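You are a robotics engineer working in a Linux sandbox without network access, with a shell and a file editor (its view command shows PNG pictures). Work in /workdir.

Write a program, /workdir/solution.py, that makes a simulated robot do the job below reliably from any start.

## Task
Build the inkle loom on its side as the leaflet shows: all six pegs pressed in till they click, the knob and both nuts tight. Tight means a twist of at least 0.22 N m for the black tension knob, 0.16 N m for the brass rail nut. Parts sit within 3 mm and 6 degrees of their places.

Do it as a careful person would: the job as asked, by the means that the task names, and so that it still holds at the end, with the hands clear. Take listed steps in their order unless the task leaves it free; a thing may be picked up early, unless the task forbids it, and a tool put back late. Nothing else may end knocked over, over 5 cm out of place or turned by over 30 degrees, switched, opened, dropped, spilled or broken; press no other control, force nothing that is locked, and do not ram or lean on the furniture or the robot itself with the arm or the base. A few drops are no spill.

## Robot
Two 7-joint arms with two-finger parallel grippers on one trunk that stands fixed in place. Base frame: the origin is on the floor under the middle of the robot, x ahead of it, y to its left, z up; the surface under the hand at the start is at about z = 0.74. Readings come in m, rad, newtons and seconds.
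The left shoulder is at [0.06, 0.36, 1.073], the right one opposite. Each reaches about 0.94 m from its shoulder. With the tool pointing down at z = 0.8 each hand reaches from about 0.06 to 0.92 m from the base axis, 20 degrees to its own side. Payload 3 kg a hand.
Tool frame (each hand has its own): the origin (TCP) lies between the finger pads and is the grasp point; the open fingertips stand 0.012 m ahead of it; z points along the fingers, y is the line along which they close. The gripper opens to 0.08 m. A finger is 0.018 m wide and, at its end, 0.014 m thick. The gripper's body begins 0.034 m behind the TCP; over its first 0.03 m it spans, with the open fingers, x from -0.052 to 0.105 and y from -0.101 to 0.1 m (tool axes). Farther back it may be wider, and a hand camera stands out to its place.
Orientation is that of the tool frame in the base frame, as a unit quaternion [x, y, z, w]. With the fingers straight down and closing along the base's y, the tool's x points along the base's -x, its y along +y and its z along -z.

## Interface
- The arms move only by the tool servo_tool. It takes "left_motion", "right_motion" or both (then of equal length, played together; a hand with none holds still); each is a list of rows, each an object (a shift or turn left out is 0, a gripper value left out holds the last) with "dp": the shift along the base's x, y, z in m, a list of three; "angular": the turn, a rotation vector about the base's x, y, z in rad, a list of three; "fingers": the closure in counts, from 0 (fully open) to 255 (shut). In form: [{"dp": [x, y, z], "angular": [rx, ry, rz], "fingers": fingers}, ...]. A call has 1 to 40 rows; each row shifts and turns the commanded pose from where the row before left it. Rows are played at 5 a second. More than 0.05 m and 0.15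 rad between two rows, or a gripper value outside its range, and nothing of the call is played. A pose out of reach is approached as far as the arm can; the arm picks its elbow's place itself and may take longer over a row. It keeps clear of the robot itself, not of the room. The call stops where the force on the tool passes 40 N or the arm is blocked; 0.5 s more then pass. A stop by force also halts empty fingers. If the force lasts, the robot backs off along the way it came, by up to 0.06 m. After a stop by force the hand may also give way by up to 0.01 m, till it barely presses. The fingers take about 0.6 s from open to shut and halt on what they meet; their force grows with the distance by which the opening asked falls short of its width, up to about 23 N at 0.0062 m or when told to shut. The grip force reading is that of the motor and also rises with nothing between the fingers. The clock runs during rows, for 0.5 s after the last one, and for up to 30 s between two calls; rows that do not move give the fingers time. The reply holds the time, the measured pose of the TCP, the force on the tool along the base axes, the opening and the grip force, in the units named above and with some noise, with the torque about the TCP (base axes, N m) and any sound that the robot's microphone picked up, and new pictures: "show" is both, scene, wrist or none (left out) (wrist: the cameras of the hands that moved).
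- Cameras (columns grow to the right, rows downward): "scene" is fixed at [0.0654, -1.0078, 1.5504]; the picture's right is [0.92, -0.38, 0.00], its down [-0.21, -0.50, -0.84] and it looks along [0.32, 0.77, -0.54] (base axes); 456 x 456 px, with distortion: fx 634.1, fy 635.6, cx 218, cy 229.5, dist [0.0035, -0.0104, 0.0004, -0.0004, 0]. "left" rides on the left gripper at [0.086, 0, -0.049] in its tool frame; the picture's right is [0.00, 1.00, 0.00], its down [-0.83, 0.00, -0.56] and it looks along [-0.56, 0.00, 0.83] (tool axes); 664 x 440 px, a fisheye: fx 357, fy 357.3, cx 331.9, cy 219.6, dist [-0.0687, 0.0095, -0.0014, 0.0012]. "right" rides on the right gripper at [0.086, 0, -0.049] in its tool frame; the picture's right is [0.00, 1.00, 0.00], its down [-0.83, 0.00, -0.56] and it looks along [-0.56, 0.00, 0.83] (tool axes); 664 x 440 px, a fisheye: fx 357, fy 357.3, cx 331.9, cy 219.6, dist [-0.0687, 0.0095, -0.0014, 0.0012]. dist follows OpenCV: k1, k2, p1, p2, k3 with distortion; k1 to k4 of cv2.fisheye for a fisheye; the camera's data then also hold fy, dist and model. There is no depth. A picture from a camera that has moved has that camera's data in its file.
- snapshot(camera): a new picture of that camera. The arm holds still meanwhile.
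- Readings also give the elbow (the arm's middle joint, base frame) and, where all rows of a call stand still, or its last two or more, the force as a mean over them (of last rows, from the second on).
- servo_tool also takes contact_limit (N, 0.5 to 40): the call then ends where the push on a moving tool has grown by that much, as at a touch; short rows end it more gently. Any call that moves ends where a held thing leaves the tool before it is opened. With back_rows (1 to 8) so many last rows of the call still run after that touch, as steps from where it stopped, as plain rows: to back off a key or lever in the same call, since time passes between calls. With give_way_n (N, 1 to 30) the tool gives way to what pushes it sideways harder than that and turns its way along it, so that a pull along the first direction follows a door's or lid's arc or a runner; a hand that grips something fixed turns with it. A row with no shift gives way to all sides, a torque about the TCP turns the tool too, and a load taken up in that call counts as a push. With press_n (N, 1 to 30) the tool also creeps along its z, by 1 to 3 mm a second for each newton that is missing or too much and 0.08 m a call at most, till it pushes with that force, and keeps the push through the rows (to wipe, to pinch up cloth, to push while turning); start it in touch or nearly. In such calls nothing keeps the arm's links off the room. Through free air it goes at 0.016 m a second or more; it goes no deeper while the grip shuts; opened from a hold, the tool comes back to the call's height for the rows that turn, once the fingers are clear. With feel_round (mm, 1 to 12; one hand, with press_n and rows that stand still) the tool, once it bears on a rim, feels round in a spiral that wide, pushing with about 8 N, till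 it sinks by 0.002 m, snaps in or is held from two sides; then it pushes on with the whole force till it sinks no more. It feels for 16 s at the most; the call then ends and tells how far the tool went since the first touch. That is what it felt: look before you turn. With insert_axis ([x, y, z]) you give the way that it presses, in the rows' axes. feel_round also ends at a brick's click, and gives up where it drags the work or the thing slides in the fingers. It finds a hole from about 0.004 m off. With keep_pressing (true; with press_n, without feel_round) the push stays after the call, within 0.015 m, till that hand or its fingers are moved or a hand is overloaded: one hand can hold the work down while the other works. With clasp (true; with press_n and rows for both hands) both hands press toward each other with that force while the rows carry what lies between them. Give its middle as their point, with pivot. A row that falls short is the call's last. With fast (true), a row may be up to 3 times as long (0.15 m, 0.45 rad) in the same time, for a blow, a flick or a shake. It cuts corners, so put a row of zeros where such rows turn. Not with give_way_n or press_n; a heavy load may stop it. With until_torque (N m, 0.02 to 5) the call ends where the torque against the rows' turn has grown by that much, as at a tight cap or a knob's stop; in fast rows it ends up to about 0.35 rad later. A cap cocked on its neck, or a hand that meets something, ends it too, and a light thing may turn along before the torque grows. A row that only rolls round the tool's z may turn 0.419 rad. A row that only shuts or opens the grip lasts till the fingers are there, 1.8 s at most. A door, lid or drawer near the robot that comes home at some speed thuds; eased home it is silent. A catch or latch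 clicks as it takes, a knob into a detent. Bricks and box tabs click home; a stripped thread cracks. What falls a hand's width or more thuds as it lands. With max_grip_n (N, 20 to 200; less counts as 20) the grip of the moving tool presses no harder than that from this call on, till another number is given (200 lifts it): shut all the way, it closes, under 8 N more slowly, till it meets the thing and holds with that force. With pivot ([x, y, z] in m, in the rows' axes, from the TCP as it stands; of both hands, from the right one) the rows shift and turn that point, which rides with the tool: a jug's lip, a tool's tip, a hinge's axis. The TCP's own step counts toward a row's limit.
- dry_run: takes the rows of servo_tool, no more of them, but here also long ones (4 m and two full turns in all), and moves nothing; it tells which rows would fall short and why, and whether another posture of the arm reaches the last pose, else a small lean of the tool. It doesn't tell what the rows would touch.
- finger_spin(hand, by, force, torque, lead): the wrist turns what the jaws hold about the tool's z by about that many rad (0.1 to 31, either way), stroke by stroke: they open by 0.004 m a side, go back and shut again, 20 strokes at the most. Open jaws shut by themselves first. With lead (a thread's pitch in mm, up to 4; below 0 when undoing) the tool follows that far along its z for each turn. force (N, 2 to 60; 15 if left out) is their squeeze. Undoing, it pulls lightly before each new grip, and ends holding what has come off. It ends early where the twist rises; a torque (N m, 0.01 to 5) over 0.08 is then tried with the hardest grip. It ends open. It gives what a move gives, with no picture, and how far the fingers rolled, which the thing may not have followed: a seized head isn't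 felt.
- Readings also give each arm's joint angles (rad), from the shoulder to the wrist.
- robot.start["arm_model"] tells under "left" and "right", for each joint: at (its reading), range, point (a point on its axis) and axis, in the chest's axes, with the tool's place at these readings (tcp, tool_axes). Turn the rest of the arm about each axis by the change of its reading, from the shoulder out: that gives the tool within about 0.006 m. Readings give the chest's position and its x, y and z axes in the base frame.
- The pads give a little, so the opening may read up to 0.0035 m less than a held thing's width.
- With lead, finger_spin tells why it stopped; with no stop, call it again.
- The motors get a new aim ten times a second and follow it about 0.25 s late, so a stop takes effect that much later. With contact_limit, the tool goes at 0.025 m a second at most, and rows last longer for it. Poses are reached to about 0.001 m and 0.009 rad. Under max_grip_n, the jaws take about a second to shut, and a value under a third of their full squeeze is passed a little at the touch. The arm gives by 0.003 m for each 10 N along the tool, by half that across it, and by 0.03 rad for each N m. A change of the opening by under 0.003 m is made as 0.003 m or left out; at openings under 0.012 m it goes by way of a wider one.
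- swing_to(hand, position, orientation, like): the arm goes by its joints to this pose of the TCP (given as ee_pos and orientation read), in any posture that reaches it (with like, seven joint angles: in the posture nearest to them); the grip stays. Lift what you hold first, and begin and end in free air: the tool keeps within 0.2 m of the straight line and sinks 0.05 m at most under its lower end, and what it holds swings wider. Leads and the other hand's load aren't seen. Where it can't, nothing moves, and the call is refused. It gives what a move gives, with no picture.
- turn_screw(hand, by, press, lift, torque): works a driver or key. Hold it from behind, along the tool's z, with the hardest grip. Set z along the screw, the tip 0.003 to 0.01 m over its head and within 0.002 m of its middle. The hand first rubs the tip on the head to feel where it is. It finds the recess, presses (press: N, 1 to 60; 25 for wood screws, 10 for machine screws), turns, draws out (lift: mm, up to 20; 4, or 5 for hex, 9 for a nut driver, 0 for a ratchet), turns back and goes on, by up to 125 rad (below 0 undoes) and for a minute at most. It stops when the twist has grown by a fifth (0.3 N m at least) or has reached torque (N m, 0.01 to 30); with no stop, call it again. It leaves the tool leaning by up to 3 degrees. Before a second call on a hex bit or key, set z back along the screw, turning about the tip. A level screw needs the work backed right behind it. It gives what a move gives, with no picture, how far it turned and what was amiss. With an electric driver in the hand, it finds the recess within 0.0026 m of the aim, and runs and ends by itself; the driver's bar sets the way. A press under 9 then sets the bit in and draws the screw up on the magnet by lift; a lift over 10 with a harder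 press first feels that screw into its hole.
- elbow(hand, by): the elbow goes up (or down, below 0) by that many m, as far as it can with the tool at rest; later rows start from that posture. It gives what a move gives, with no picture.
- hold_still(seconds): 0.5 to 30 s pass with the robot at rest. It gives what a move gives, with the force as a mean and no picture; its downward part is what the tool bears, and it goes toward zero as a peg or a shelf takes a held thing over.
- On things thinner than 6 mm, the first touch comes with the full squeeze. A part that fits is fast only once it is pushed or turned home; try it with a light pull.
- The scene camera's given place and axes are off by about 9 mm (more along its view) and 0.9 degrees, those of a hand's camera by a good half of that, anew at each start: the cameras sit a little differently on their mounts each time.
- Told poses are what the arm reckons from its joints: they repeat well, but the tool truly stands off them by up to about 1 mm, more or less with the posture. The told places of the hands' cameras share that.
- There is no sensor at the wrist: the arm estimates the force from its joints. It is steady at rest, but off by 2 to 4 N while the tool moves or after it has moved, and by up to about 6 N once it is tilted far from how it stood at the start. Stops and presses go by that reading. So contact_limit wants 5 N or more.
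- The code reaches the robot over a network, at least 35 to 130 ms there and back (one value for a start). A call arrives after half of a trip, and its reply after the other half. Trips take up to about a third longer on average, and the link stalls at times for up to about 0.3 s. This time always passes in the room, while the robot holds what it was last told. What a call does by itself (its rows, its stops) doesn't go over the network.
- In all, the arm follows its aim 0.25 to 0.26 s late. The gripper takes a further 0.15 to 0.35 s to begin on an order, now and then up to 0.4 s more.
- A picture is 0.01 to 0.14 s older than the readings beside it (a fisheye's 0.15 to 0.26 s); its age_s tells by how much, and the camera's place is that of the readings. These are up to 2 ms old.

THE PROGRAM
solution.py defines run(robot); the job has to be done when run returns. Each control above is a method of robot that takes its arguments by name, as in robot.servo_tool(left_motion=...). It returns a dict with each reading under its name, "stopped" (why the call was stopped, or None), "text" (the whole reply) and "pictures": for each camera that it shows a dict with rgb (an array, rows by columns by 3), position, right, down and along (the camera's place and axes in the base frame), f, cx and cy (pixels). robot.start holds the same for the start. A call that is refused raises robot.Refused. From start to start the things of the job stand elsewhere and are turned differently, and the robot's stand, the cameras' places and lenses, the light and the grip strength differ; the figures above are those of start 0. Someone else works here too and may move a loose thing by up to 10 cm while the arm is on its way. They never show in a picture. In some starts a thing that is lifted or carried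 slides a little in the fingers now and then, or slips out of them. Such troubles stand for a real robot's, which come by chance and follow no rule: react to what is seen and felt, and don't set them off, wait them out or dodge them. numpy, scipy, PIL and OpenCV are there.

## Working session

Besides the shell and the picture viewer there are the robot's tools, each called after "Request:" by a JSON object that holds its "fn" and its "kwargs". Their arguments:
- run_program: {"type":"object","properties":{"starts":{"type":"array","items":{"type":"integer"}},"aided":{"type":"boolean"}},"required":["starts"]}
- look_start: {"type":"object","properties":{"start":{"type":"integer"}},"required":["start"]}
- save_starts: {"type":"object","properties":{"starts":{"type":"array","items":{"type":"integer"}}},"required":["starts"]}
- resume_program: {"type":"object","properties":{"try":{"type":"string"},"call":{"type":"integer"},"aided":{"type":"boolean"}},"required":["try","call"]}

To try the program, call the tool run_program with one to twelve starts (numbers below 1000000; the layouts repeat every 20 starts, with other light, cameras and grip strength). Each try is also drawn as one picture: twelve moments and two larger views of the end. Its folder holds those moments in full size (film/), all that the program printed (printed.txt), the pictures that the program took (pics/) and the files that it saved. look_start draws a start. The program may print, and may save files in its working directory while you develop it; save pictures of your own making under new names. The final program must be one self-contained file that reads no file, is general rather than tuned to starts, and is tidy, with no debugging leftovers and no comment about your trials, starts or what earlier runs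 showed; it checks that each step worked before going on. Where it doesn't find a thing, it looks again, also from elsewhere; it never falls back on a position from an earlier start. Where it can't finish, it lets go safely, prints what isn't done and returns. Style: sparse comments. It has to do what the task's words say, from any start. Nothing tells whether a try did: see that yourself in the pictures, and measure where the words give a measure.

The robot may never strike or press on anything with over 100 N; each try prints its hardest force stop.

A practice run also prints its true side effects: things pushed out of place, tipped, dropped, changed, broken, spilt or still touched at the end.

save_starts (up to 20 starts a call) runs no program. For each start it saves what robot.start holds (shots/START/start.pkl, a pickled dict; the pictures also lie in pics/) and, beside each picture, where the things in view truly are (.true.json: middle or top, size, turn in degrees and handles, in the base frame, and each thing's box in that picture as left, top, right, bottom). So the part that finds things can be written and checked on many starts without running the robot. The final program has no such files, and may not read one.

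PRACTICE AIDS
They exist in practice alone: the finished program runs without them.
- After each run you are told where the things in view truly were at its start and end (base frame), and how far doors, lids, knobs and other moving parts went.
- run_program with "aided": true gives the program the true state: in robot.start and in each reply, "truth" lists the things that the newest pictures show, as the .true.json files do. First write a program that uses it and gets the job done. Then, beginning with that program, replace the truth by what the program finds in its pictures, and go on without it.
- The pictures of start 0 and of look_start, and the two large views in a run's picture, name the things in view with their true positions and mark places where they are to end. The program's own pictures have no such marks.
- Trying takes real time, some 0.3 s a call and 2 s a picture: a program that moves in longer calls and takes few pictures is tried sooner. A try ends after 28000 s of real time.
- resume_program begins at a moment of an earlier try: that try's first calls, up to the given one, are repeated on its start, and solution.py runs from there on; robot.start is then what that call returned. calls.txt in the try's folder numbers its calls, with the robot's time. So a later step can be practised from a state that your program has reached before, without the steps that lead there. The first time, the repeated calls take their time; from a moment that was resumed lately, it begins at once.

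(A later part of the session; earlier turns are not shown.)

```bash
cd /workdir; cat src/1_base.py src/2_shapes.py src/3_vision.py
```

```text
"""Builds the inkle loom: six pegs, washer, sleeve, knob, rail and two nuts."""
from collections import namedtuple
from contextlib import suppress
from dataclasses import dataclass
from functools import lru_cache
from itertools import product

import cv2
import numpy as np
from scipy.spatial.transform import Rotation

MM = 0.001
X, Y, Z = np.eye(3)
DOWN = np.diag([-1.0, 1.0, -1.0])
TABLE_Z, BOARD_Z, FRAME_Z = 0.74, 0.75, 0.769
LOW_Z, SAFE_Z = 0.855, 0.895


class Trouble(Exception):
    """A step did not work out."""


# ---------------------------------------------------------------- geometry

def rot(vector):
    return Rotation.from_rotvec(vector).as_matrix()


def rotvec(matrix):
    return Rotation.from_matrix(matrix).as_rotvec()


def pose(position=(0, 0, 0), axes=np.eye(3)):
    T = np.eye(4)
    T[:3, :3], T[:3, 3] = axes, position
    return T


def inverse(T):
    return pose(-T[:3, 3] @ T[:3, :3], T[:3, :3].T)


def apply(T, points):
    return np.asarray(points) @ T[:3, :3].T + T[:3, 3]


def shifted(T, by):
    return pose(T[:3, 3] + by, T[:3, :3])


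def length(v):
    return np.linalg.norm(v, axis=-1)


def unit(v):
    return v / (length(v)[..., None] + 1e-12)


def angle(a, b):
    return np.arctan2(length(np.cross(a, b)), np.dot(a, b))


def wrap(a):
    return (a + np.pi) % (2 * np.pi) - np.pi


def heading(v):
    return np.arctan2(v[1], v[0])


def turn_onto(a, b):
    """The smallest rotation that lays direction a along b."""
    axis = np.cross(a, b)
    return rot(unit(axis if length(axis) > 1e-9 else X) * angle(a, b))


def hand_axes(yaw, pitch=0.0):
    """Fingers down, closing level; a positive pitch raises the camera's side."""
    return rot(Z * yaw) @ rot(Y * pitch) @ DOWN


# ---------------------------------------------------------------- shapes

Solid = namedtuple("Solid", "centre half round stuff")
Bore = namedtuple("Bore", "centre radius facing")


@dataclass(eq=False)
class Shape:
    name: str
    solids: list
    bores: list = ()


def block(x, y, z, stuff):
    low, high = np.array([x, y, z], float).T * MM
    return Solid((low + high) / 2, abs(high - low) / 2, False, stuff)


def rod(diameter, z, stuff, at=(0, 0)):
    half = np.array([diameter, diameter, z[1] - z[0]]) * MM / 2
    return Solid(np.array([*at, np.mean(z)]) * MM, half, True, stuff)


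def bores(diameter, z, at=(0, 0)):
    return [Bore(np.array([*at, h]) * MM, diameter * MM / 2, facing) for h, facing in zip(z[::-1], (1, -1))]


# Sizes are in mm. The frame's origin is the middle of its long beam's upper face.
HOLES = [(-35, 145), (-35, 82), (-35, 0), (65, 0), (130, 82), (130, 145)]
BOLT, STUDS = (-125, 113), [(-160, 0), (160, 0)]
BOLT_TIP, STUD_TIP, POST_TOP = 86, 104, 80
SOCKETS = list(product((-60, 0, 60), (-27.5, 27.5)))

FRAME = Shape("frame", [
    block((-180, 180), (-25, 25), (-19, 0), "wood"),
    block((-56, -14), (25, 167), (-19, 0), "wood"),
    block((109, 151), (25, 167), (-19, 0), "wood"),
    block((-180, -56), (92, 134), (-19, 0), "wood"),
    rod(8, (0, 57), "plain", BOLT), rod(8, (57, BOLT_TIP), "steel", BOLT),
    *[rod(19, (0, POST_TOP), "wood", at) for at in STUDS],
    *[rod(6, (POST_TOP, STUD_TIP), "steel", at) for at in STUDS],
], [bore for at in HOLES for bore in bores(12.3, (0,), at)])
LOOM = Shape("loom", [block((-180, 180), (-25, 167), (-300, 300), "plain")])
BOARD = Shape("board", [block((-161.6, 161.6), (-366.6, 366.6), (-0.5, 0), "green")])
FLOOR = Shape("floor", [block((-166, 166), (-371, 371), (-10, 0), "plain"),
                        block((-220, 900), (-1500, 1500), (-60, -10), "plain")])
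RESTS = Shape("rests", [*[block((-155, -100), (y - 5, y + 5), (0, 7), "wood") for y in (-100, 100)],
                        block((-86, -34), (-258, -242), (0, 7), "wood")])
LEAFLET = Shape("leaflet", [block((-9, 10), (-220, 220), (0, 330), "plain")])
LEAFLET_ROOM = Shape("leaflet", [block((0, 10), (-450, 450), (0, 330), "plain")])
LEAFLET_LEAN = rot(Y * 0.62)
HOLDER = Shape("holder", [block((-85, 85), (-52.5, 52.5), (-18, 0), "dark wood")])
PEG = Shape("peg", [rod(19, (-80, -1.7), "wood"), rod(12, (-91, -80), "wood")])
WASHER = Shape("washer", [rod(31.8, (-1.5, 1.5), "steel")], bores(9.5, (-1.5, 1.5)))
SLEEVE = Shape("sleeve", [rod(27.8, (-35, 35), "dark wood")], bores(9, (-35, 35)))
KNOB = Shape("knob", [rod(37, (-4.7, 5.2), "black"), rod(19, (-11.5, -4.7), "black")], bores(8.5, (-11.5, 5.5)))
NUT = Shape("nut", [rod(23.2, (-4.7, 5.2), "brass"), rod(14, (-11.5, -4.7), "brass")], bores(6.4, (-11.5, 5.5)))
RAIL = Shape("rail", [block((-180, 180), (-16, 16), (-6, 6), "dark wood")],
             [bore for at in STUDS for bore in bores(7.4, (-6, 6), at)])
GRIPPER = Shape("gripper", [block(*spans, "plain") for spans in (
    ((-24, 24), (-102, 102), (-60, -34)), ((-33, 33), (-102, 102), (-110, -60)), ((-53, -24), (-20, 20), (-88, -46)),
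    ((66, 90), (-17, 17), (-60, -45)), ((66, 106), (-17, 17), (-90, -53)),
    ((-55, 55), (-90, 90), (-150, -110)), ((-55, 55), (-55, 55), (-280, -150)))])


def finger_shape(opening):
    gap = opening / MM / 2
    return Shape("fingers", [block((-9.5, 9.5), side * np.array([gap + inner, gap + outer]), z, "plain") for side in (-1, 1)
                             for inner, outer, z in ((0, 14, (-8, 12)), (3, 20, (-20, -8)), (6, 27, (-34, -20)))])


class Thing:
    """A shape at a pose, which is given in the frame of its parent if it has one."""

    def __init__(self, shape, local, parent=None):
        self.shape, self.local, self.parent = shape, local, parent

    @property
    def T(self):
        return self.local if self.parent is None else self.parent.T @ self.local

    @property
    def position(self):
        return self.T[:3, 3]

    @property
    def axis(self):
        return self.T[:3, 2]

    def put(self, T, parent=None):
        self.local, self.parent = T if parent is None else inverse(parent.T) @ T, parent
        return self

    def copy(self):
        return Thing(self.shape, self.T.copy())

    def only(self, stuff):
        return Thing(Shape(stuff, [solid for solid in self.shape.solids if solid.stuff == stuff]), self.T)


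def surface_points(solid, spacing):
    ticks = [np.linspace(-h, h, int(2 * h / spacing) + 2) for h in solid.half]
    if solid.round:
        turn = np.linspace(0, 2 * np.pi, int(6.3 * solid.half[0] / spacing) + 8, endpoint=False)
        points = np.array([(solid.half[0] * np.cos(a), solid.half[0] * np.sin(a), z) for a in turn for z in ticks[2]])
    else:
        points = np.stack(np.meshgrid(*ticks), -1).reshape(-1, 3)
        points = points[(abs(points) > solid.half - 1e-9).any(1)]
    return points + solid.centre


def skin(shape, spacing=0.004):
    return np.vstack([surface_points(s, spacing) for s in shape.solids])


@lru_cache
def hand_skin(*openings):
    """Points on the fingers, at these openings, and on the rest of the hand."""
    return (np.vstack([skin(finger_shape(opening)) for opening in openings]),
            np.vstack([surface_points(s, 0.007 if s.centre[2] > -0.08 else 0.018) for s in GRIPPER.solids]))


class Scene:
    """The solids of some things, for distances and sight lines."""

    def __init__(self, things):
        pairs = [(thing.T, solid) for thing in things for solid in thing.shape.solids]
        self.axes = np.array([T[:3, :3] for T, _ in pairs]).reshape(-1, 3, 3)
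        self.centre = np.array([apply(T, s.centre) for T, s in pairs]).reshape(-1, 3)
        self.half = np.array([s.half for _, s in pairs]).reshape(-1, 3)
        self.round = np.array([s.round for _, s in pairs], bool)
        self.stuff = np.array([s.stuff for _, s in pairs] + ["nothing"])

    def keep(self, which):
        self.axes, self.centre, self.half, self.round = (v[which] for v in (self.axes, self.centre, self.half, self.round))
        self.stuff = self.stuff[np.append(which, True)]
        return self

    def above(self, z):
        return self.keep(self.centre[:, 2] + (abs(self.axes[:, 2]) * self.half).sum(1) > z)

    def distances(self, points, which=slice(None)):
        q = abs((points - self.centre[which, None]) @ self.axes[which])
        rods = self.round[which]
        q[rods, :, :2] = np.hypot(q[rods, :, 0], q[rods, :, 1])[..., None]
        q -= self.half[which, None]
        q[rods, :, 1] = -1
        return length(np.maximum(q, 0)) + np.minimum(q.max(2), 0)

    def clearance(self, points, enough=0.03):
        middle = points.mean(0)
        near = self.distances(middle[None])[:, 0] < length(points - middle).max() + enough
        return min(self.distances(points, near).min(), enough) if near.any() else enough

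    def toward(self, origin, points):
        """Drops the solids that lie well off the sight lines to the points."""
        middle = points.mean(0)
        line = origin + np.linspace(0, 1.6, 24)[:, None] * (middle - origin)
        return self.keep(self.distances(line).min(1) < 1.6 * length(points - middle).max() + length(line[1] - line[0]))

    def cast(self, origin, rays):
        """How far each ray goes and what stuff it meets."""
        o = (origin - self.centre[:, None]) @ self.axes
        d = rays @ self.axes + 1e-12
        a, b = (-self.half[:, None] - o) / d, (self.half[:, None] - o) / d
        enter, leave = np.minimum(a, b).max(2), np.maximum(a, b).min(2)
        o, d, radius = o[self.round, :, :2], d[self.round, :, :2], self.half[self.round, :1]
        dd, od = (d * d).sum(2), (o * d).sum(2)
        root = od * od - dd * ((o * o).sum(2) - radius ** 2)
        chord = np.sqrt(np.maximum(root, 0))
        enter[self.round] = np.maximum(enter[self.round], (-od - chord) / dd)
        leave[self.round] = np.where(root > 0, np.minimum(leave[self.round], (chord - od) / dd), -1)
        reach = np.vstack([np.where((enter < leave) & (enter > 0), enter, np.inf), np.full(len(rays), 9.0)])
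        return reach.min(0), self.stuff[reach.argmin(0)]


# ---------------------------------------------------------------- pictures

CAMERA = np.array([0.086, 0.0, -0.049])
GAZE = np.array([-0.5625, 0.0, 0.8268])
BOARD_TONE = np.array([-0.22, -0.19, -0.5])
SILHOUETTE, CREASE, BORE = range(3)


class Lens:
    """What is learnt of one camera: its mounting error (a shift, then a turn) and its grey."""

    def __init__(self):
        self.error, self.grey = np.zeros(6), None


class View:
    """A picture of a hand's fisheye camera."""

    def __init__(self, picture, fingers, lens):
        self.fingers, self.lens = fingers, lens
        axes = np.array([picture["right"], picture["down"], picture["along"]]).T
        self.told = pose(picture["position"], rot(rotvec(axes)))
        self.focal = np.array([picture["f"], picture["fy"]])
        self.middle = np.array([picture["cx"], picture["cy"]])
        self.bend = np.append(picture["dist"][3::-1], 1)
        self.rgb = picture["rgb"].astype(np.float32)
        if lens.grey is None:
            spots = self.project(np.mgrid[0.35:0.66:0.004, -0.3:0.3:0.004, BOARD_Z:1][..., 0].T)
            seen = tones(sample(cv2.blur(self.rgb, (5, 5)), spots)[self.shows(spots)])
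            lens.grey = np.median(seen[seen[:, 0] < np.percentile(seen[:, 0], 40)], 0) - BOARD_TONE

    @property
    def T(self):
        return self.told @ pose(self.lens.error[:3], rot(self.lens.error[3:]))

    def project(self, points):
        q = apply(inverse(self.T), points)
        r = length(q[..., :2]) + 1e-12
        theta = np.arctan2(r, q[..., 2])
        return self.middle + self.focal * q[..., :2] * (theta * np.polyval(self.bend, theta ** 2) / r)[..., None]

    def rays(self, pixels):
        q = (np.asarray(pixels, float) - self.middle) / self.focal
        theta = bent = length(q)
        for _ in range(8):
            theta = bent / np.polyval(self.bend, theta ** 2)
        return np.concatenate([unit(q) * np.sin(theta)[..., None], np.cos(theta)[..., None]], -1) @ self.T[:3, :3].T

    def on_level(self, pixels, z):
        rays, eye = self.rays(pixels), self.T[:3, 3]
        return eye + rays * ((z - eye[2]) / np.minimum(rays[..., 2:], -0.01))

    def pixels(self):
        return np.mgrid[:self.rgb.shape[1], :self.rgb.shape[0]].T

    def shows(self, pixels, margin=6):
        size = np.array(self.rgb.shape[1::-1])
        inside = ((pixels > margin) & (pixels < size - 1 - margin)).all(-1)
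        return inside & (length((pixels - self.middle) / self.focal) < 0.95)

    def mask(self, things, grow=0):
        image = np.zeros(self.rgb.shape[:2], np.uint8)
        for thing in things:
            for solid in thing.shape.solids:
                pixels = self.project(apply(thing.T, surface_points(solid, 0.03)))
                pixels = pixels[length((pixels - self.middle) / self.focal) < 1.3]
                if len(pixels):
                    cv2.fillConvexPoly(image, cv2.convexHull(np.int32(pixels * 8)), 1, shift=3)
        return cv2.dilate(image, np.ones((2 * grow + 1,) * 2)) > 0

    def hidden(self, things):
        return self.mask([self.fingers], 8) | self.mask(things, 2)

    def likeness(self, stuff):
        return likeness(stuff, tones(cv2.GaussianBlur(self.rgb, (0, 0), 1.0)) - self.lens.grey)


def sample(image, pixels):
    pixels = pixels.astype(np.float32)
    return cv2.remap(image, pixels[..., 0], pixels[..., 1], cv2.INTER_LINEAR, borderMode=cv2.BORDER_REPLICATE)


def tones(rgb):
    """Red over green, blue over green and brightness, all as logarithms."""
    red, green, blue = np.moveaxis(np.log(rgb + 4), -1, 0)
    return np.stack([red - green, blue - green, green], -1)


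def ramp(x, zero, one):
    return np.clip((x - zero) / (one - zero), 0, 1)


def likeness(stuff, tone, shaded=False):
    red, blue, light = np.moveaxis(tone, -1, 0)
    if stuff == "wood" and shaded:
        return ramp(red, 0.07, 0.16)
    if stuff == "green":
        return ramp(red, -0.06, -0.14)
    brass = ramp(blue - 0.2 * light, -0.5, -0.68)
    if stuff == "brass":
        return brass
    if stuff in ("wood", "dark wood"):
        dark = ramp(0.5 * red + 0.8 * blue - 0.35 * light, -0.1, 0.02)
        return ramp(red, 0.07, 0.16) * (dark if stuff == "dark wood" else (1 - dark) * (1 - brass))
    neutral = ramp(red, -0.13, -0.05) * ramp(red, 0.2, 0.12) * ramp(blue, -0.3, -0.16)
    return neutral * (ramp(light, -0.35, -0.6) if stuff == "black" else ramp(light, -0.6, -0.2))


# ---------------------------------------------------------------- fitting shapes to edges

def circle(radius, spacing):
    turn = np.linspace(0, 2 * np.pi, max(12, int(6.3 * radius / spacing)), endpoint=False)
    return np.stack([np.cos(turn), np.sin(turn), 0 * turn], 1)


def outline(shape, eye, spacing):
    """Points on the edges that face the eye: place, tangent, outward way, kind and stuff."""
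    found = []

    def add(points, tangent, outward, kind, stuff):
        found.append([np.broadcast_to(v, (len(points), *size))
                      for v, size in ((points, [3]), (tangent, [3]), (outward, [3]), (kind, []), (stuff, []))])

    def along(half):
        count = max(1, int(2 * half / spacing))
        return half * ((2 * np.arange(count)[:, None] + 1) / count - 1)

    for centre, half, is_round, stuff in shape.solids:
        e = eye - centre
        if stuff == "plain":
            continue
        if is_round:
            radial = circle(half[0], spacing)
            side = radial @ e > half[0]
            for cap in (Z, -Z):
                face = cap @ e > half[2]
                r = radial[side | face]
                add(centre + r * half[0] + cap * half[2], np.cross(Z, r), r + cap, (side & face)[side | face] * CREASE, stuff)
            for sign in (1, -1) if length(e[:2]) > half[0] else ():
                r = rot(Z * (heading(e) + sign * np.arccos(half[0] / length(e[:2]))))[:, 0]
                add(centre + r * half[0] + Z * along(half[2]), Z, r, SILHOUETTE, stuff)
            continue
        for tangent, a, b in ((X, Y, Z), (Y, Z, X), (Z, X, Y)):
            for m, n in product((a, -a), (b, -b)):
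                facing = [face @ e > abs(face @ half) for face in (m, n)]
                if any(facing):
                    add(centre + (m + n) * half + tangent * along(tangent @ half), tangent, m + n, all(facing) * CREASE, stuff)
    for centre, radius, facing in shape.bores:
        if facing * unit(eye - centre)[2] > 0.25:
            radial = circle(radius, spacing / 1.5)
            add(centre + radial * radius, np.cross(Z, radial), -radial, BORE, shape.solids[0].stuff)
    return [np.concatenate(column) for column in zip(*found)]


def match_edges(view, thing, others, width):
    """For each visible edge point: its place on the thing, the way across, where the picture has it and how surely."""
    T, eye = thing.T, view.T[:3, 3]
    size = thing.shape.solids[0].half.max()
    spacing = max(length(T[:3, 3] - eye), 0.09) / view.focal[0] * (3 if size < 0.06 else 6)
    local, tangent, outward, kind, stuff = outline(thing.shape, apply(inverse(T), eye), spacing)
    points, tangent, outward = apply(T, local), tangent @ T[:3, :3].T, outward @ T[:3, :3].T
    across = unit(np.cross(points - eye, tangent))
    across *= np.sign((across * outward).sum(1))[:, None]
    pixels, depth = view.project(points), length(points - eye)
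    scene = Scene([thing, view.fingers, *others]).toward(eye, points)
    reach, behind = scene.cast(eye, unit(points + 0.9 * MM * across - eye))
    keep = view.shows(pixels) & (reach > depth - 3 * MM)
    keep &= ~((kind == SILHOUETTE) & (behind == stuff) & (reach < depth + 4 * MM))
    keep &= abs((unit(points - eye) * tangent).sum(1)) < 0.97
    kind = np.where((kind == SILHOUETTE) & (behind == stuff), CREASE, kind)
    local, points, tangent, across, pixels, kind, stuff = (
        v[keep] for v in (local, points, tangent, across, pixels, kind, stuff))
    if not len(local):
        return local, pixels, pixels, np.zeros(0), kind
    run = unit(view.project(points + tangent * 1e-4) - pixels)
    normal = run[:, ::-1] * [1, -1]
    normal *= np.sign(((view.project(points + across * 1e-4) - pixels) * normal).sum(1))[:, None]
    steps = np.arange(-width - 3, width + 4)
    line = pixels[:, None] + steps[:, None] * normal[:, None]
    rgb = np.mean([sample(view.rgb, line + s * run[:, None]) for s in (-1.8, -0.6, 0.6, 1.8)], 0)
    change = (rgb[:, 3:-1] - rgb[:, 1:-3] + 0.3 * (rgb[:, 4:] - rgb[:, :-4])) / (rgb.mean(1, keepdims=True) + 12)
    brighter = change.mean(2)
    step = np.sqrt(brighter ** 2 + 5 * ((change - brighter[..., None]) ** 2).sum(2))
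    before, peak, after = step[:, :-2], step[:, 1:-1], step[:, 2:]
    tone, like = tones(rgb) - view.lens.grey, np.zeros(rgb.shape[:2])
    for name in set(stuff):
        like[stuff == name] = likeness(name, tone[stuff == name], shaded=thing.shape is FRAME)
    inside, outside = (like[:, :-6] + like[:, 1:-5]) / 2, (like[:, 6:] + like[:, 5:-1]) / 2
    apt = np.choose(kind[:, None], [(0.2 + 0.8 * inside) * (1 - 0.7 * outside),
                                    0.1 + 0.5 * inside * outside,
                                    (0.4 + 0.6 * inside) * (brighter[:, 1:-1] < 0)])
    score = apt * (peak >= np.maximum(before, after)) * peak ** 2 / (peak ** 2 + 0.15 ** 2)
    best = np.arange(len(score)), (score * np.exp(-0.5 * (steps[3:-3] / width) ** 2)).argmax(1)
    offset = steps[3:-3][best[1]] + np.clip((after - before) / (2 * (2 * peak - before - after) + 1e-9), -0.5, 0.5)[best]
    return local, normal, pixels + offset[:, None] * normal, score[best], kind


def fit(thing, views, others, slack, widths=(6, 4, 2), lens=False):
    """Moves the thing onto its edges in the pictures and returns how well they agree, from 0 to 1.

    slack tells how far it may be off: shifts in mm and turns in degrees, in its parent's axes.
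    """
    axes = np.eye(3) if thing.parent is None else thing.parent.T[:3, :3]
    sigma = np.array([*slack, 6, 6, 6, 0.6, 0.6, 0.6]) * np.tile([MM] * 3 + [np.pi / 180] * 3, 2) + 1e-7
    count, moved = 12 if lens else 6, np.append(np.zeros(6), views[0].lens.error)
    for width in widths:
        matches = [match_edges(view, thing, others, width) for view in views]
        weight, kind = (np.concatenate([m[k] for m in matches]) for k in (3, 4))
        if len(weight) < 12:
            return 0.0
        for _ in range(3):
            rows, misses = [], []
            for view, (local, normal, seen, *_) in zip(views, matches):
                points, camera = apply(thing.T, local), view.T
                spots = view.project(points[:, None] + np.eye(4, 3, -1) * 1e-5)
                pull = ((spots[:, 1:] - spots[:, :1]) @ normal[..., None])[..., 0] * 1e5
                misses.append(((seen - spots[:, 0]) * normal).sum(1))
                rows.append(np.hstack([pull @ axes, np.cross(points - thing.position, pull) @ axes,
                                       -pull @ camera[:3, :3], -np.cross(points - camera[:3, 3], pull) @ camera[:3, :3]]))
            J, miss = np.vstack(rows)[:, :count], np.concatenate(misses)
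            w = weight / (1 + (miss / (0.3 * width)) ** 2) * np.where(kind == BORE, 3, 1) / (0.5 * width) ** 2
            step = np.linalg.solve(J.T @ (J * w[:, None]) + np.diag(sigma[:count] ** -2.0),
                                   J.T @ (w * miss) - (moved / sigma ** 2)[:count])
            moved[:count] += step
            thing.put(pose(thing.position + axes @ step[:3], rot(axes @ step[3:6]) @ thing.T[:3, :3]), thing.parent)
            if lens:
                views[0].lens.error = moved[6:].copy()
    return float((weight * np.exp(-0.5 * (miss / 1.2) ** 2)).sum() / np.where(kind == CREASE, 0.6, 1).sum())


def quality(thing, view, others):
    return fit(thing.copy(), [view], others, [0] * 6, (2,))


# ---------------------------------------------------------------- finding things

def find_flat(shape, views, z, yaws, hidden=(), allowed=None):
    """The pose at which a flat thing's footprint best matches its colour, and that match."""
    cell, band, corner = 0.003, 6, np.array([0.05, -0.9])
    grid = np.mgrid[corner[0]:1.05:cell, corner[1]:0.9:cell, z:z + 0.5][..., 0].transpose(1, 2, 0)
    total, weight = np.zeros(grid.shape[:2]), np.full(grid.shape[:2], 1e-6)
    for view in views:
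        pixels = view.project(grid)
        free = sample(np.float32(~view.hidden(hidden)), pixels) * view.shows(pixels)
        free = free / length(grid - view.T[:3, 3]) ** 4
        total += free * (sample(np.float32(view.likeness(shape.solids[0].stuff)), pixels) - 0.3)
        weight += free
    chart = np.float32(total / weight if allowed is None else np.where(allowed(grid), total / weight, -0.3))
    plates = [s for s in shape.solids if not s.round]
    radius = int(max(length(abs(s.centre) + s.half) for s in plates) / cell) + band
    best = (-1, None)
    for yaw in yaws:
        inner = np.zeros((2 * radius + 1,) * 2, np.uint8)
        for plate in plates:
            corners = (surface_points(plate, 9) @ rot(Z * yaw).T)[:, 1::-1] / cell + radius
            cv2.fillConvexPoly(inner, cv2.convexHull(np.int32(corners * 8)), 1, shift=3)
        disc = cv2.getStructuringElement(cv2.MORPH_ELLIPSE, (2 * band + 1,) * 2)
        outer, inner = cv2.dilate(inner, disc) - inner, inner - cv2.erode(inner, disc)
        score = cv2.filter2D(chart, -1, np.float32(inner / inner.sum() - outer / outer.sum()), borderType=cv2.BORDER_CONSTANT)
        at = np.unravel_index(score.argmax(), score.shape)
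        if score[at] > best[0]:
            best = score[at], pose(grid[at], rot(Z * yaw))
    return best[1], best[0]


def find_sheet(views, poses):
    """Which pose of the leaflet has its lower rim lightest against the table, and by how much."""
    rim = [((0, y, 0), -Z) for y in np.arange(-0.18, 0.19, 0.03)]
    rim += [((0, side * 0.21, z), side * Y) for side in (-1, 1) for z in (0.02, 0.04, 0.06, 0.08)]
    pairs = np.array([[point + outward * 0.007 * sign for point, outward in rim] for sign in (-1, 1)])
    points = np.einsum("nij,skj->snki", poses[:, :3, :3], pairs) + poses[:, None, :3, 3]
    total, count = 0, 1
    for view in views:
        light = cv2.morphologyEx(cv2.blur(tones(view.rgb)[..., 2], (3, 3)), cv2.MORPH_CLOSE, np.ones((9, 9)))
        free = np.float32(view.shows(view.pixels()) & ~view.hidden([]) & (view.likeness("green") < 0.3))
        inner, outer = view.project(points)
        seen = sample(free, inner) * sample(free, outer)
        total = total + (seen * np.clip(sample(light, inner) - sample(light, outer), -0.15, 0.15)).sum(1)
        count = count + seen.sum(1)
    contrast = total / (count + len(rim) / 2)
    return poses[contrast.argmax()], contrast.max()


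def fit_best(thing, starts, views, others, slack, widths=(6, 4, 2), lead=0.0):
    """Fits from several poses and keeps the best; the first has a lead over the rest."""
    trials = [Thing(thing.shape, None).put(T, thing.parent) for T in starts]
    qualities = [fit(trial, views, others, slack, widths) for trial in trials]
    best = np.argmax([qualities[0] + lead, *qualities[1:]])
    thing.local = trials[best].local
    return qualities[best]


def blobs(view, shape, known, z):
    """Places at height z of the patches that have the shape's colour and about its size, with their likelihood."""
    like = view.likeness(shape.solids[0].stuff)
    free = view.shows(view.pixels()) & ~view.hidden(known)
    mask = cv2.morphologyEx(np.uint8((like > 0.5) & free), cv2.MORPH_OPEN, np.ones((4, 4)))
    count, labels, stats, middles = cv2.connectedComponentsWithStats(mask)
    width, height = 2 * shape.solids[0].half[1:]
    found = []
    for k in range(1, count):
        place = view.on_level(middles[k], z)
        area = stats[k, 4] * (length(place - view.T[:3, 3]) / view.focal[0]) ** 2 / (0.8 * width * max(width, height))
        if 0.2 < area < 3:
            found.append((place, like[labels == k].mean() * min(area, 1, 1.5 / area)))
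    return found


def overlap(thing, view, like, known):
    """How well the thing's silhouette covers its colour, from 0 to 1."""
    mask = view.mask([thing])
    near = (cv2.dilate(np.uint8(mask), np.ones((17, 17))) > 0) & ~(known & ~mask)
    return like[mask].sum() / (mask.sum() + like[near & ~mask].sum() + 1e-6)


def crossing(views, pixels, near):
    """The point where the pixels' sight lines meet, drawn weakly toward near."""
    normal, right = 1e-3 * np.eye(3), 1e-3 * near
    for view, pixel in zip(views, pixels):
        ray = view.rays(pixel)
        across = np.eye(3) - np.outer(ray, ray)
        normal, right = normal + across, right + across @ view.T[:3, 3]
    return np.linalg.solve(normal, right)


def darkest_spot(view, shape, place):
    scale = view.focal[0] / length(place - view.T[:3, 3])
    light, size = tones(view.rgb)[..., 2], shape.bores[0].radius * scale
    contrast = cv2.GaussianBlur(light, (0, 0), 1.5 * size) - cv2.GaussianBlur(light, (0, 0), 0.5 * size)
    contrast[length(view.pixels() - view.project(place)) > shape.solids[0].half.max() * scale] = 0
    return np.unravel_index(contrast.argmax(), contrast.shape)[::-1]


def recognise(shape, views, guess, others):
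    """Finds a round part near the guess, however it lies. Returns it and how well it fits."""
    stuff = shape.solids[0].stuff
    alike = [thing.only(stuff) for thing in others]
    seen = [[place for place, _ in blobs(view, shape, alike, guess[2]) if length(place - guess) < 0.05] for view in views]
    pixels = [view.project(min(places, key=lambda place: length(place - guess), default=guess)) for view, places in zip(views, seen)]
    middle = crossing(views, pixels, guess)
    colours = [(view, view.likeness(stuff), view.mask(alike, 2)) for view in views]

    def cover(thing):
        return np.mean([overlap(thing, *colour) for colour in colours])

    def turns(tilts):
        return [rot(Z * yaw) @ rot(Y * tilt) for tilt in np.radians(tilts)
                for yaw in np.radians(np.arange(0, 360, 30 if 0 < tilt < 3 else 360))]

    trials = []
    for axes in turns({"sleeve": (0, 90), "washer": (0,), "peg": (90,)}.get(shape.name, (0, 45, 90, 180))):
        thing = Thing(shape, pose(middle - axes @ shape.solids[0].centre, axes))
        centres = [view.pixels()[view.mask([thing])] for view in views]
        if all(len(c) for c in centres):
            trials.append(thing.put(shifted(thing.T, middle - crossing(views, [c.mean(0) for c in centres], middle))))
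    groups = [trials]
    if shape.name in ("knob", "nut"):
        mouth = crossing(views, [darkest_spot(view, shape, middle) for view in views], middle)
        groups.append([Thing(shape, pose(mouth - axes @ shape.bores[int(axes[2, 2] < 0)].centre, axes)) for axes in turns((0, 25, 180))])
    scored = [(0.0, Thing(shape, pose(guess)))]
    for group in groups:
        for thing in sorted(group, key=lambda thing: -cover(thing) - (abs(thing.axis[2]) > 0.99))[:7]:
            edges = fit(thing, views, others, (6, 6, 6, 20, 20, 20), (6, 4, 3, 2))
            scored.append((edges * np.sqrt(cover(thing)), thing))
    score, thing = max(scored, key=lambda pair: pair[0])
    tilt = angle(thing.axis, Z)
    error = tilt - np.round(tilt / (np.pi / 2)) * np.pi / 2
    level = Thing(shape, pose(thing.position, rot(unit(np.cross(thing.axis, Z)) * error) @ thing.T[:3, :3]))
    if abs(error) < 0.3:
        level_score = fit(level, views, others, (4, 4, 4, 0, 0, 10), (4, 3, 2)) * np.sqrt(cover(level))
        if level_score > 0.9 * score or abs(error) < 0.04:
            return level, level_score
    return thing, score
```

```bash
cd /workdir; cat src/4_arm.py src/5_cell.py
```

```text
# ---------------------------------------------------------------- arms

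class Chain:
    """Kinematics of one arm, for many postures at once."""

    def __init__(self, model, chest):
        self.rest = np.array(model["at"])
        self.low, self.high = np.array(model["range"]).T
        self.points = apply(chest, model["point"])
        self.axes = unit(np.array(model["axis"]) @ chest[:3, :3].T)
        self.tool = chest @ pose(model["tcp"], rot(rotvec(np.array(model["tool_axes"]).T)))
        self.shoulder = self.points[0]

    def forward(self, q):
        T, axes, points = np.tile(np.eye(4), (len(q), 1, 1)), [], []
        for axis, point, turn in zip(self.axes, self.points, (q - self.rest).T):
            axes.append(T[:, :3, :3] @ axis)
            points.append(T[:, :3, :3] @ point + T[:, :3, 3])
            step = np.tile(np.eye(4), (len(q), 1, 1))
            step[:, :3, :3] = rot(turn[:, None] * axis)
            step[:, :3, 3] = point - step[:, :3, :3] @ point
            T = T @ step
        return T @ self.tool, np.stack(axes, 1), np.stack(points, 1)

    def solve(self, goals, seed=None):
        """Joint angles with the elbow up, and how far (rad) they stay from any limit."""
        goals = np.array(goals)
        q = np.tile([0.0, 0.1, 0.0, 2.0, 0.0, 1.0, 0.0] if seed is None else seed, (len(goals), 1))
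        if seed is None:
            wrist = goals[:, :3, 3] - 0.2 * goals[:, :3, 2] - self.shoulder
            q[:, 0] = heading(wrist.T) * np.sign(self.axes[0, 2])
            T, axes, _ = self.forward(q)
            swing = np.einsum("nji,nj->ni", T[:, :3, :3], goals[:, :3, 1])
            middle = (self.low[6] + self.high[6]) / 2
            roll = np.arctan2(-swing[:, 0], swing[:, 1]) * np.sign((axes[:, 6] * T[:, :3, 2]).sum(1))
            q[:, 6] = middle + wrap(roll - middle)
        for k in range(24):
            T, axes, points = self.forward(q)
            miss = np.hstack([goals[:, :3, 3] - T[:, :3, 3],
                              0.3 * rotvec(goals[:, :3, :3] @ T[:, :3, :3].transpose(0, 2, 1))])
            J = np.concatenate([np.cross(axes, T[:, None, :3, 3] - points), 0.3 * axes], 2)
            pull = -0.3 * q * [0, 0, 1, 0, 0, 0, 0] * (k < 16)
            rest = miss - np.einsum("nji,nj->ni", J, pull)
            step = pull + (J @ np.linalg.solve(J.transpose(0, 2, 1) @ J + 1e-4 * np.eye(6), rest[..., None]))[..., 0]
            q = np.clip(q + step / np.maximum(1, abs(step).max(1) / 0.4)[:, None], self.low, self.high)
        room = np.minimum(np.minimum(q - self.low, self.high - q).min(1), q[:, 3] - 0.6)
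        return q, np.where(length(miss) < 0.001, room, -1.0)


class Arm:
    def __init__(self, robot, side, readings):
        self.robot, self.side, self.readings = robot, side, readings
        chest = pose(readings["chest position"], np.array(readings["chest axes"]).T)
        self.chain = Chain(readings["arm_model"][side], chest)
        self.lens = Lens()
        self.load, self.shut, self.clicks = None, False, 0

    def read(self, name):
        return np.array(self.readings[f"{self.side}_{name}"], float)

    @property
    def T(self):
        return pose(self.read("ee_pos"), Rotation.from_quat(self.read("orientation")).as_matrix())

    @property
    def opening(self):
        return float(self.read("width"))

    @property
    def gripping(self):
        return self.shut and self.opening > 0.005

    @property
    def push(self):
        return self.read("wrist_force")[2]

    def call(self, control, **arguments):
        reply = getattr(self.robot, control)(**arguments)
        self.readings.update(reply)
        self.clicks += "snap" in reply["text"]
        if self.load and (self.opening < 0.008 or "left the tool" in (reply["stopped"] or "")):
            part, self.load = self.load, None
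            part.put(pose([*part.position[:2], BOARD_Z]))
            raise Trouble(f"the {part.shape.name} slipped out of the fingers")
        return reply

    def play(self, rows, may_stop=False, **options):
        for first in range(0, len(rows), 40):
            reply = self.call("servo_tool", **{self.side + "_motion": rows[first:first + 40]}, **options)
            if reply["stopped"] and not may_stop:
                raise Trouble(f"the {self.side} hand was stopped on its way")
            if reply["stopped"]:
                break
        return reply

    def line(self, goal, step=0.035):
        """Poses along the straight way to the goal."""
        shift, turn = goal[:3, 3] - self.T[:3, 3], rotvec(goal[:3, :3] @ self.T[:3, :3].T)
        count = int(max(length(shift) / step, length(turn) / 0.13)) + 1
        return [pose(self.T[:3, 3] + s * shift, rot(s * turn) @ self.T[:3, :3]) for s in np.arange(1, count + 1) / count]

    def rows(self, poses):
        return [{"dp": (b[:3, 3] - a[:3, 3]).tolist(), "angular": rotvec(b[:3, :3] @ a[:3, :3].T).tolist()}
                for a, b in zip([self.T] + poses, poses)]

    def move(self, goal, step=0.035, **options):
        return self.play(self.rows(self.line(goal, step)), **options)

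    def shift(self, by, step=0.035, **options):
        return self.move(shifted(self.T, by), step, **options)

    def creep(self, goal):
        """Moves slowly, and gives up at a touch."""
        self.move(goal, 0.005, contact_limit=10)

    def settle(self, goal, tip=np.zeros(3), slew=0.012):
        """Trims the pose until this point of the tool is where the goal has it."""
        for _ in range(6):
            miss = apply(goal, tip) - apply(self.T, tip)
            turn = rotvec(goal[:3, :3] @ self.T[:3, :3].T)
            if length(turn) > 0.012:
                self.move(goal)
            elif length(miss[:2]) > 0.3 * MM or abs(miss[2]) > 0.8 * MM or abs(turn[2]) > slew:
                self.play([{"dp": (0.8 * miss).tolist(), "angular": [0, 0, 0.8 * turn[2]]}])
            else:
                return

    def lower(self, distance, step=0.002, up=Z):
        """Goes down until it has gone that far or bears on something; tells whether it does."""
        goal, left = self.T[:3, 3] @ up - distance, distance
        while True:
            stopped = self.shift(-left * up, step, may_stop=True, contact_limit=5)["stopped"]
            before, left = left, self.T[:3, 3] @ up - goal
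            if not stopped:
                return left > 2 * MM
            if before - left < MM:
                return True

    def press(self, force):
        """Pushes down in steps until something clicks or the push has grown to the force. Tells how far it sank under load."""
        idle, clicks, start, loaded = self.push, self.clicks, self.T[:3, 3], []
        for _ in range(int(force / 2) + 6):
            self.shift([*0.5 * (start - self.T[:3, 3])[:2], -2 * MM])
            if self.push - idle > 5:
                loaded.append(self.T[2, 3])
            if self.clicks > clicks or self.push - idle > force:
                break
        self.shift(Z * max(0, self.push - idle) / 2000)
        return max(loaded, default=start[2]) - self.T[2, 3]

    def open(self, width):
        self.shut = width == 0
        row = [{"fingers": int(np.clip(255 * (1 - width / 0.08), 0, 255))}]
        if self.play(row, may_stop=True)["stopped"]:
            self.shift(Z * MM)
            self.play(row)

    def rest(self, seconds=0.5):
        return self.call("hold_still", seconds=seconds)

    def swing(self, goal, joints):
        quaternion = Rotation.from_matrix(goal[:3, :3]).as_quat()
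        return self.call("swing_to", hand=self.side, position=goal[:3, 3].tolist(),
                         orientation=quaternion.tolist(), like=joints.tolist())

    def points(self):
        """Points on the hand and its load, in the tool's frame."""
        points = hand_skin(round(self.opening, 3))
        return np.vstack([*points, apply(self.load.local, skin(self.load.shape))] if self.load else points)


# ---------------------------------------------------------------- moving and looking

WAY_DOWN = np.outer([0, 0.03, 0.06], Z)


class Cell:
    """The two arms and what is known of the things before them."""

    def __init__(self, robot):
        self.robot, self.mishaps = robot, (Trouble, robot.Refused)
        readings = dict(robot.start)
        self.arms = self.left, self.right = Arm(robot, "left", readings), Arm(robot, "right", readings)
        self.board = Thing(BOARD, pose([0.5, 0, BOARD_Z]))
        self.floor, self.rests = (Thing(shape, pose(), self.board) for shape in (FLOOR, RESTS))
        self.leaflet = Thing(LEAFLET_ROOM, pose([0.185, 0, -0.01], LEAFLET_LEAN), self.board)
        self.things = [self.floor, self.rests, self.leaflet]

    def nearest(self, point):
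        return self.left if point[1] > 0.02 else self.right

    def others(self, *without):
        return [thing for thing in self.things if thing not in without]

    def obstacles(self, *without):
        return Scene(self.others(self.left.load, self.right.load, *without))

    def rate(self, arm, poses, openings, *without):
        """How much room the joints and the hand have at each pose; negative where it can't be used."""
        raised = [shifted(T, Z * max(0, 0.98 - T[2, 3])) for T in poses]
        room = np.minimum(arm.chain.solve(poses)[1], arm.chain.solve(raised)[1])
        scene, beside = self.obstacles(*without), self.obstacles(*without).above(poses[0][2, 3] - 6 * MM)
        merit = np.full(len(poses), -1.0)
        for k in np.flatnonzero(room > 0.18):
            fingers, body = (apply(poses[k], points) for points in hand_skin(*openings))
            if all(scene.clearance(fingers + up) > 2 * MM and scene.clearance(body + up) > 4 * MM for up in WAY_DOWN):
                merit[k] = min(room[k], 0.7) + 40 * min(beside.clearance(fingers) - 2 * MM, beside.clearance(body) - 4 * MM, 15 * MM)
        return merit

    def park(self, arm):
        side = np.sign(arm.chain.shoulder[1])
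        if abs(arm.T[1, 3]) < 0.6 or arm.T[2, 3] < 1:
            self.cross(arm, pose([0.36, 0.64 * side, 1.03], hand_axes(0.7 * side)))

    def travel(self, arm, goal):
        self.park(self.right if arm is self.left else self.left)
        self.cross(arm, goal)

    def cross(self, arm, goal):
        """Goes up, across above everything, and down."""
        if not arm.load and arm.gripping:
            arm.open(arm.opening + 0.013)
        points, scene = arm.points(), self.obstacles()
        joints, room = arm.chain.solve([goal])
        if room[0] < 0:
            raise Trouble("a place is out of reach")

        def turning(count):
            share = np.arange(count + 1)[:, None] / count
            return arm.chain.forward(arm.read("joint angles") * (1 - share) + joints * share)[0][:, :3, :3]

        turns = turning(40)
        level = SAFE_Z - (points @ turns[:, 2].T).min()
        speed = length(rotvec(turns[1:] @ turns[:-1].transpose(0, 2, 1))).max() * 40
        count = int(max(length(goal[:3, 3] - arm.T[:3, 3]) / 0.04, speed / 0.13)) + 1
        for level in level + np.arange(0, 0.13, 0.03):
            start, end = (shifted(T, Z * max(0, level - T[2, 3])) for T in (arm.T, goal))
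            way = [pose(*pair) for pair in zip(np.linspace(start[:3, 3], end[:3, 3], count + 1), turning(count))][1:]
            if all(scene.clearance(apply(T, points)) > 0.015 for T in way):
                break
        if start[2, 3] > arm.T[2, 3] + 2 * MM:
            arm.move(start, 0.025)
        sparse = arm.rows(way[::-1][::len(way) // 40 + 1][::-1])
        if "fall short" in self.robot.dry_run(**{arm.side + "_motion": sparse})["text"]:
            arm.shift(Z * max(0, level + 0.05 - arm.T[2, 3]))
            arm.swing(shifted(goal, Z * max(0, level + 0.05 - goal[2, 3])), joints[0])
        else:
            arm.play(arm.rows(way))
        slow = max(0, LOW_Z - apply(goal, points)[:, 2].min())
        arm.move(shifted(goal, Z * slow), 0.025)
        if slow:
            arm.creep(goal)

    def snap(self, arm):
        arm.rest(0.5)
        picture = self.robot.snapshot(camera=arm.side)["pictures"][arm.side]
        return View(picture, Thing(finger_shape(arm.opening), arm.T), arm.lens)

    def look(self, arm, target, distance, yaw=0.0, pitch=0.3):
        """A picture of the target from about the given direction; yaw counts from the arm's own heading."""
        yaw += heading(target - arm.chain.shoulder)
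        choices = sorted(product(np.arange(-6, 7) * 0.3, (0, -0.2, 0.2, -0.5), (0, 0.02, 0.05, 0.09, 0.14)),
                         key=lambda c: abs(c[0]) + 2 * abs(c[1]) + 10 * c[2])
        goals = []
        for turn, tip, back in choices:
            axes = hand_axes(yaw + turn, max(pitch + tip, -0.3))
            goals.append(pose(target - axes @ (GAZE * (distance + back) + CAMERA), axes))
        points, scene = arm.points(), self.obstacles()
        for goal, room in zip(goals, arm.chain.solve(goals)[1]):
            hand = apply(goal, points)
            if room > 0.2 and hand[:, 2].min() > LOW_Z and scene.clearance(hand) > 0.02:
                self.travel(arm, goal)
                return self.snap(arm)
        raise Trouble("there is no place to look from")
```

```bash
cd /workdir; cat src/6_bench.py
```

```text
# ---------------------------------------------------------------- keeping track of the kit

SEEN = 0.3
PLATES = {BOARD: (BOARD_Z, range(-12, 13, 2), 0.3), FRAME: (FRAME_Z, range(0, 360, 4), 0.3),
          HOLDER: (0.768, range(0, 180, 3), 0.47), RAIL: (0.764, range(0, 180, 3), 0.6)}


class Bench(Cell):
    """Finds the parts and follows where they are."""

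    def __init__(self, robot):
        super().__init__(robot)
        self.frame, self.holder, self.rail = (Thing(shape, pose()) for shape in (FRAME, HOLDER, RAIL))
        self.small = self.washer, self.sleeve, self.knob, *self.nuts = [
            Thing(shape, pose()) for shape in (WASHER, SLEEVE, KNOB, NUT, NUT)]
        self.pegs = self.socketed()
        self.things += [self.frame, self.holder, self.rail, *self.small, *self.pegs]

    def socketed(self):
        """A peg for each socket of the holder, beginning on the side of the frame."""
        pegs = [Thing(PEG, pose(np.array([*at, 79]) * MM), self.holder) for at in SOCKETS]
        return sorted(pegs, key=lambda peg: length(peg.position - self.right.chain.shoulder))

    def within(self, points, far=0.2):
        """Whether the points lie where this kit is laid out."""
        x, y = np.moveaxis(apply(inverse(self.board.T), points)[..., :2], -1, 0)
        return (-0.22 < x) & (x < far) & (-0.6 < y) & (y < 0.53)

    def overview(self, arm, spot):
        return self.look(arm, spot, 0.4, -heading(spot - arm.chain.shoulder), 0.5)

    def scans(self, near):
        """Pictures from above, from one place after another, beginning near the given point."""
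        spots = [apply(self.board.T, [x, y, 0]) for y in (0, -0.33, 0.33) for x in (0.03, -0.08)]
        for spot in sorted(spots, key=lambda spot: length(spot - near)):
            yield self.overview(self.nearest(spot), spot)

    def survey(self):
        views = []
        for view in self.scans(self.board.position):
            views.append(view)
            if self.match(self.board, views) and self.match(self.frame, views):
                break
        else:
            raise Trouble("the frame on its board is not in sight")
        for arm, y in ((self.right, -0.33), (self.left, 0.33)):
            views.append(self.overview(arm, apply(self.board.T, [0.03, y, 0])))
            self.calibrate(arm)
        for plate in (self.board, self.holder, self.rail):
            self.match(plate, views)
        self.find_leaflet(views)
        for part in self.small:
            places = [(place, score - length(place - view.T[:3, 3])) for view in views for place, score in self.candidates(part, view)]
            if places:
                part.put(pose(max(places, key=lambda pair: pair[1])[0]))
        self.count_pegs()

    def find_leaflet(self, views):
        """Narrows the room that is left for the leaflet to where it stands, if that is clearly seen."""
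        turns = [rot(Z * yaw) @ LEAFLET_LEAN for yaw in np.arange(-0.39, 0.4, 0.03)]
        poses = [pose([x, y, -0.01], turn) for x, y, turn in product(np.arange(0.18, 0.3, 0.006), np.arange(-0.16, 0.17, 0.01), turns)]
        T, contrast = find_sheet(views, self.board.T @ poses)
        if contrast > 0.07:
            self.leaflet.put(T).shape = LEAFLET

    def calibrate(self, arm):
        """Learns how the hand's camera is mounted, from views of the frame."""
        for _ in range(3):
            middle = apply(self.frame.T, [0.02, 0.07, 0])
            views = [self.look(arm, middle, *way) for way in
                     ((0.26, -1.7, 0.1), (0.22, -0.9, 0.6), (0.3, 0, -0.1), (0.22, 0.7, 0.6), (0.25, 1.5, 0.1))]
            arm.lens.error = np.zeros(6)
            fit(self.frame, views, [], (20, 20, 0.3, 0, 0, 6), (20, 12, 8, 5, 3, 2), lens=True)
            if min(quality(self.frame, view, []) for view in views) > SEEN:
                return
            arm.lens.error = np.zeros(6)
            self.find_plate(self.frame)
        raise Trouble("the camera could not be checked on the frame")

    def match(self, plate, views):
        """Finds a flat thing in the pictures; tells whether it is there."""
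        z, yaws, least = PLATES[plate.shape]
        hidden = [self.holder] if plate is self.rail else []
        T, score = find_flat(plate.shape, views, z, np.radians(yaws), hidden, None if plate is self.board else self.within)
        before, enough = plate.T, SEEN if views[0].lens.error.any() else SEEN / 2
        found = score > least and fit(plate.put(T), views, self.others(plate), (15, 15, 0.3, 0, 0, 4), (12, 8, 5, 3, 2)) > enough
        if not found:
            plate.put(before)
        return found

    def find_plate(self, plate):
        if not any(self.match(plate, [view]) for view in self.scans(plate.position)):
            raise Trouble(f"the {plate.shape.name} is not in sight")

    def level(self, points):
        """The height of what lies flat under the points."""
        scene = Scene([self.floor, self.rests, self.frame, self.holder])
        scene.keep(~scene.round)
        return np.array([1 - scene.cast(np.array([x, y, 1]), -Z[None])[0][0] for x, y, _ in points])

    def sunk(self, part):
        """How deep the part would lie in the surface under its middle."""
        return self.level([part.position])[0] - apply(part.T, skin(part.shape))[:, 2].min()

    def raise_out(self, part):
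        return part.put(shifted(part.T, Z * self.sunk(part) * (0 < self.sunk(part) < 0.004)), part.parent)

    def candidates(self, part, view):
        """Where the picture has something that may be this part, and how likely it is."""
        known = [thing.only(part.shape.solids[0].stuff) for thing in self.others(part)] + [self.leaflet]
        middle, found = 0.025 if part is self.sleeve else 0.008, []
        for place, score in blobs(view, part.shape, known, FRAME_Z + middle):
            on_plate = self.level([place])[0] > FRAME_Z - 0.005
            place = place if on_plate else view.on_level(view.project(place), BOARD_Z + middle)
            if self.within(place, 0.33):
                found.append((place, score * (0.5 if on_plate else 1)))
        return found

    def examine(self, part):
        """Looks at a loose round part from two sides, and at its neighbours; tells whether it is there."""
        target, arm = part.position, self.nearest(part.position)
        views = [self.look(arm, target, 0.2, yaw, -0.2) for yaw in (-0.9, 0.9)]
        found = []
        for thing in [part] + [thing for thing in self.small if thing.parent is None and thing is not part]:
            places = [(min(length(place - thing.position), 0.05) - 0.02 * score, place)
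                      for view in views for place, score in self.candidates(thing, view) if length(place - target) < 0.14]
            guesses = [place for _, place in sorted(places, key=lambda pair: pair[0])]
            for guess in [*guesses[:4], target] if thing is part else guesses[:1]:
                seen, score = recognise(thing.shape, views, guess, self.others(thing))
                if score > SEEN and self.sunk(seen) < 0.012:
                    found.append(self.raise_out(thing.put(seen.T)))
                    break
        return part in found

    def find(self, part):
        """Brings the pose of a loose part up to date, searching for it if need be."""
        if part is self.rail:
            return self.find_rail()
        before = part.position
        if self.within(before, 0.33) and self.examine(part):
            if length(part.position - before) < 0.04 or self.examine(part):
                return
        for view in self.scans(before):
            places = sorted(self.candidates(part, view), key=lambda pair: -pair[1])[:10]
            seen = sorted((recognise(part.shape, [view], place, self.others(part)) for place, _ in places), key=lambda pair: -pair[1])
            if any(self.examine(part.put(thing.T)) for thing, score in seen[:2] if score > SEEN / 3):
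                return
        part.put(pose())
        raise Trouble(f"the {part.shape.name} is not in sight")

    def count_pegs(self):
        """Sees which sockets of the holder have a peg, and searches for the pegs that are missing."""
        self.find_plate(self.holder)
        middle, full = self.holder.position + 0.04 * Z, self.socketed()
        views = [self.look(self.nearest(middle), middle, 0.24, yaw, 0.1) for yaw in (-0.9, 0.9)]
        waiting = [peg for peg in self.pegs if peg.parent in (None, self.holder)]
        lost = [peg.T for peg in waiting if peg.parent is None]
        fit(self.holder, views, self.others(self.holder, *waiting) + full, (4, 4, 0.5, 0, 0, 2))
        standing = [peg for peg in full if fit(peg, views, self.others(*waiting), (1.5, 1.5, 1, 1, 1, 0), (4, 2)) > SEEN]
        for peg, seen in zip(waiting, standing):
            peg.put(seen.T, self.holder)
        for peg in waiting[len(standing):]:
            self.find(peg.put(lost.pop() if lost else self.holder.T))

    def find_rail(self):
        for _ in range(2):
            rail, arm = self.rail, self.nearest(self.rail.position)
            if self.within(rail.position):
                ahead = wrap(2 * heading(rail.T[:3, 1])) / 2 - heading(rail.position - arm.chain.shoulder)
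                views = [self.look(arm, rail.position, 0.25, ahead + yaw, pitch) for yaw, pitch in ((0, 0.6), (-1, 0.2))]
                self.match(rail, views)
                starts = [rail.T @ pose(axes=rot(X * roll)) for roll in (0, -0.4, 0.4)]
                if fit_best(rail, starts, views, self.others(rail), (10, 10, 10, 20, 20, 20), (12, 8, 5, 3, 2)) > 0.5:
                    return
            self.find_plate(rail)
        raise Trouble("the rail is not clearly seen")

    def sight(self, plate, view, *guesses):
        """Follows the frame or the holder in a close picture."""
        before, trials = plate.T, []
        for T in (before, *guesses):
            trials.append((fit(plate.put(T), [view], self.others(plate), (4, 4, 0.5, 0, 0, 2), (12, 7, 4, 2)), plate.T))
        score, T = max(trials, key=lambda trial: trial[0])
        plate.put(T if score > 0.45 else before)
        if score <= 0.45:
            raise Trouble(f"the {plate.shape.name} is not where it was")
```

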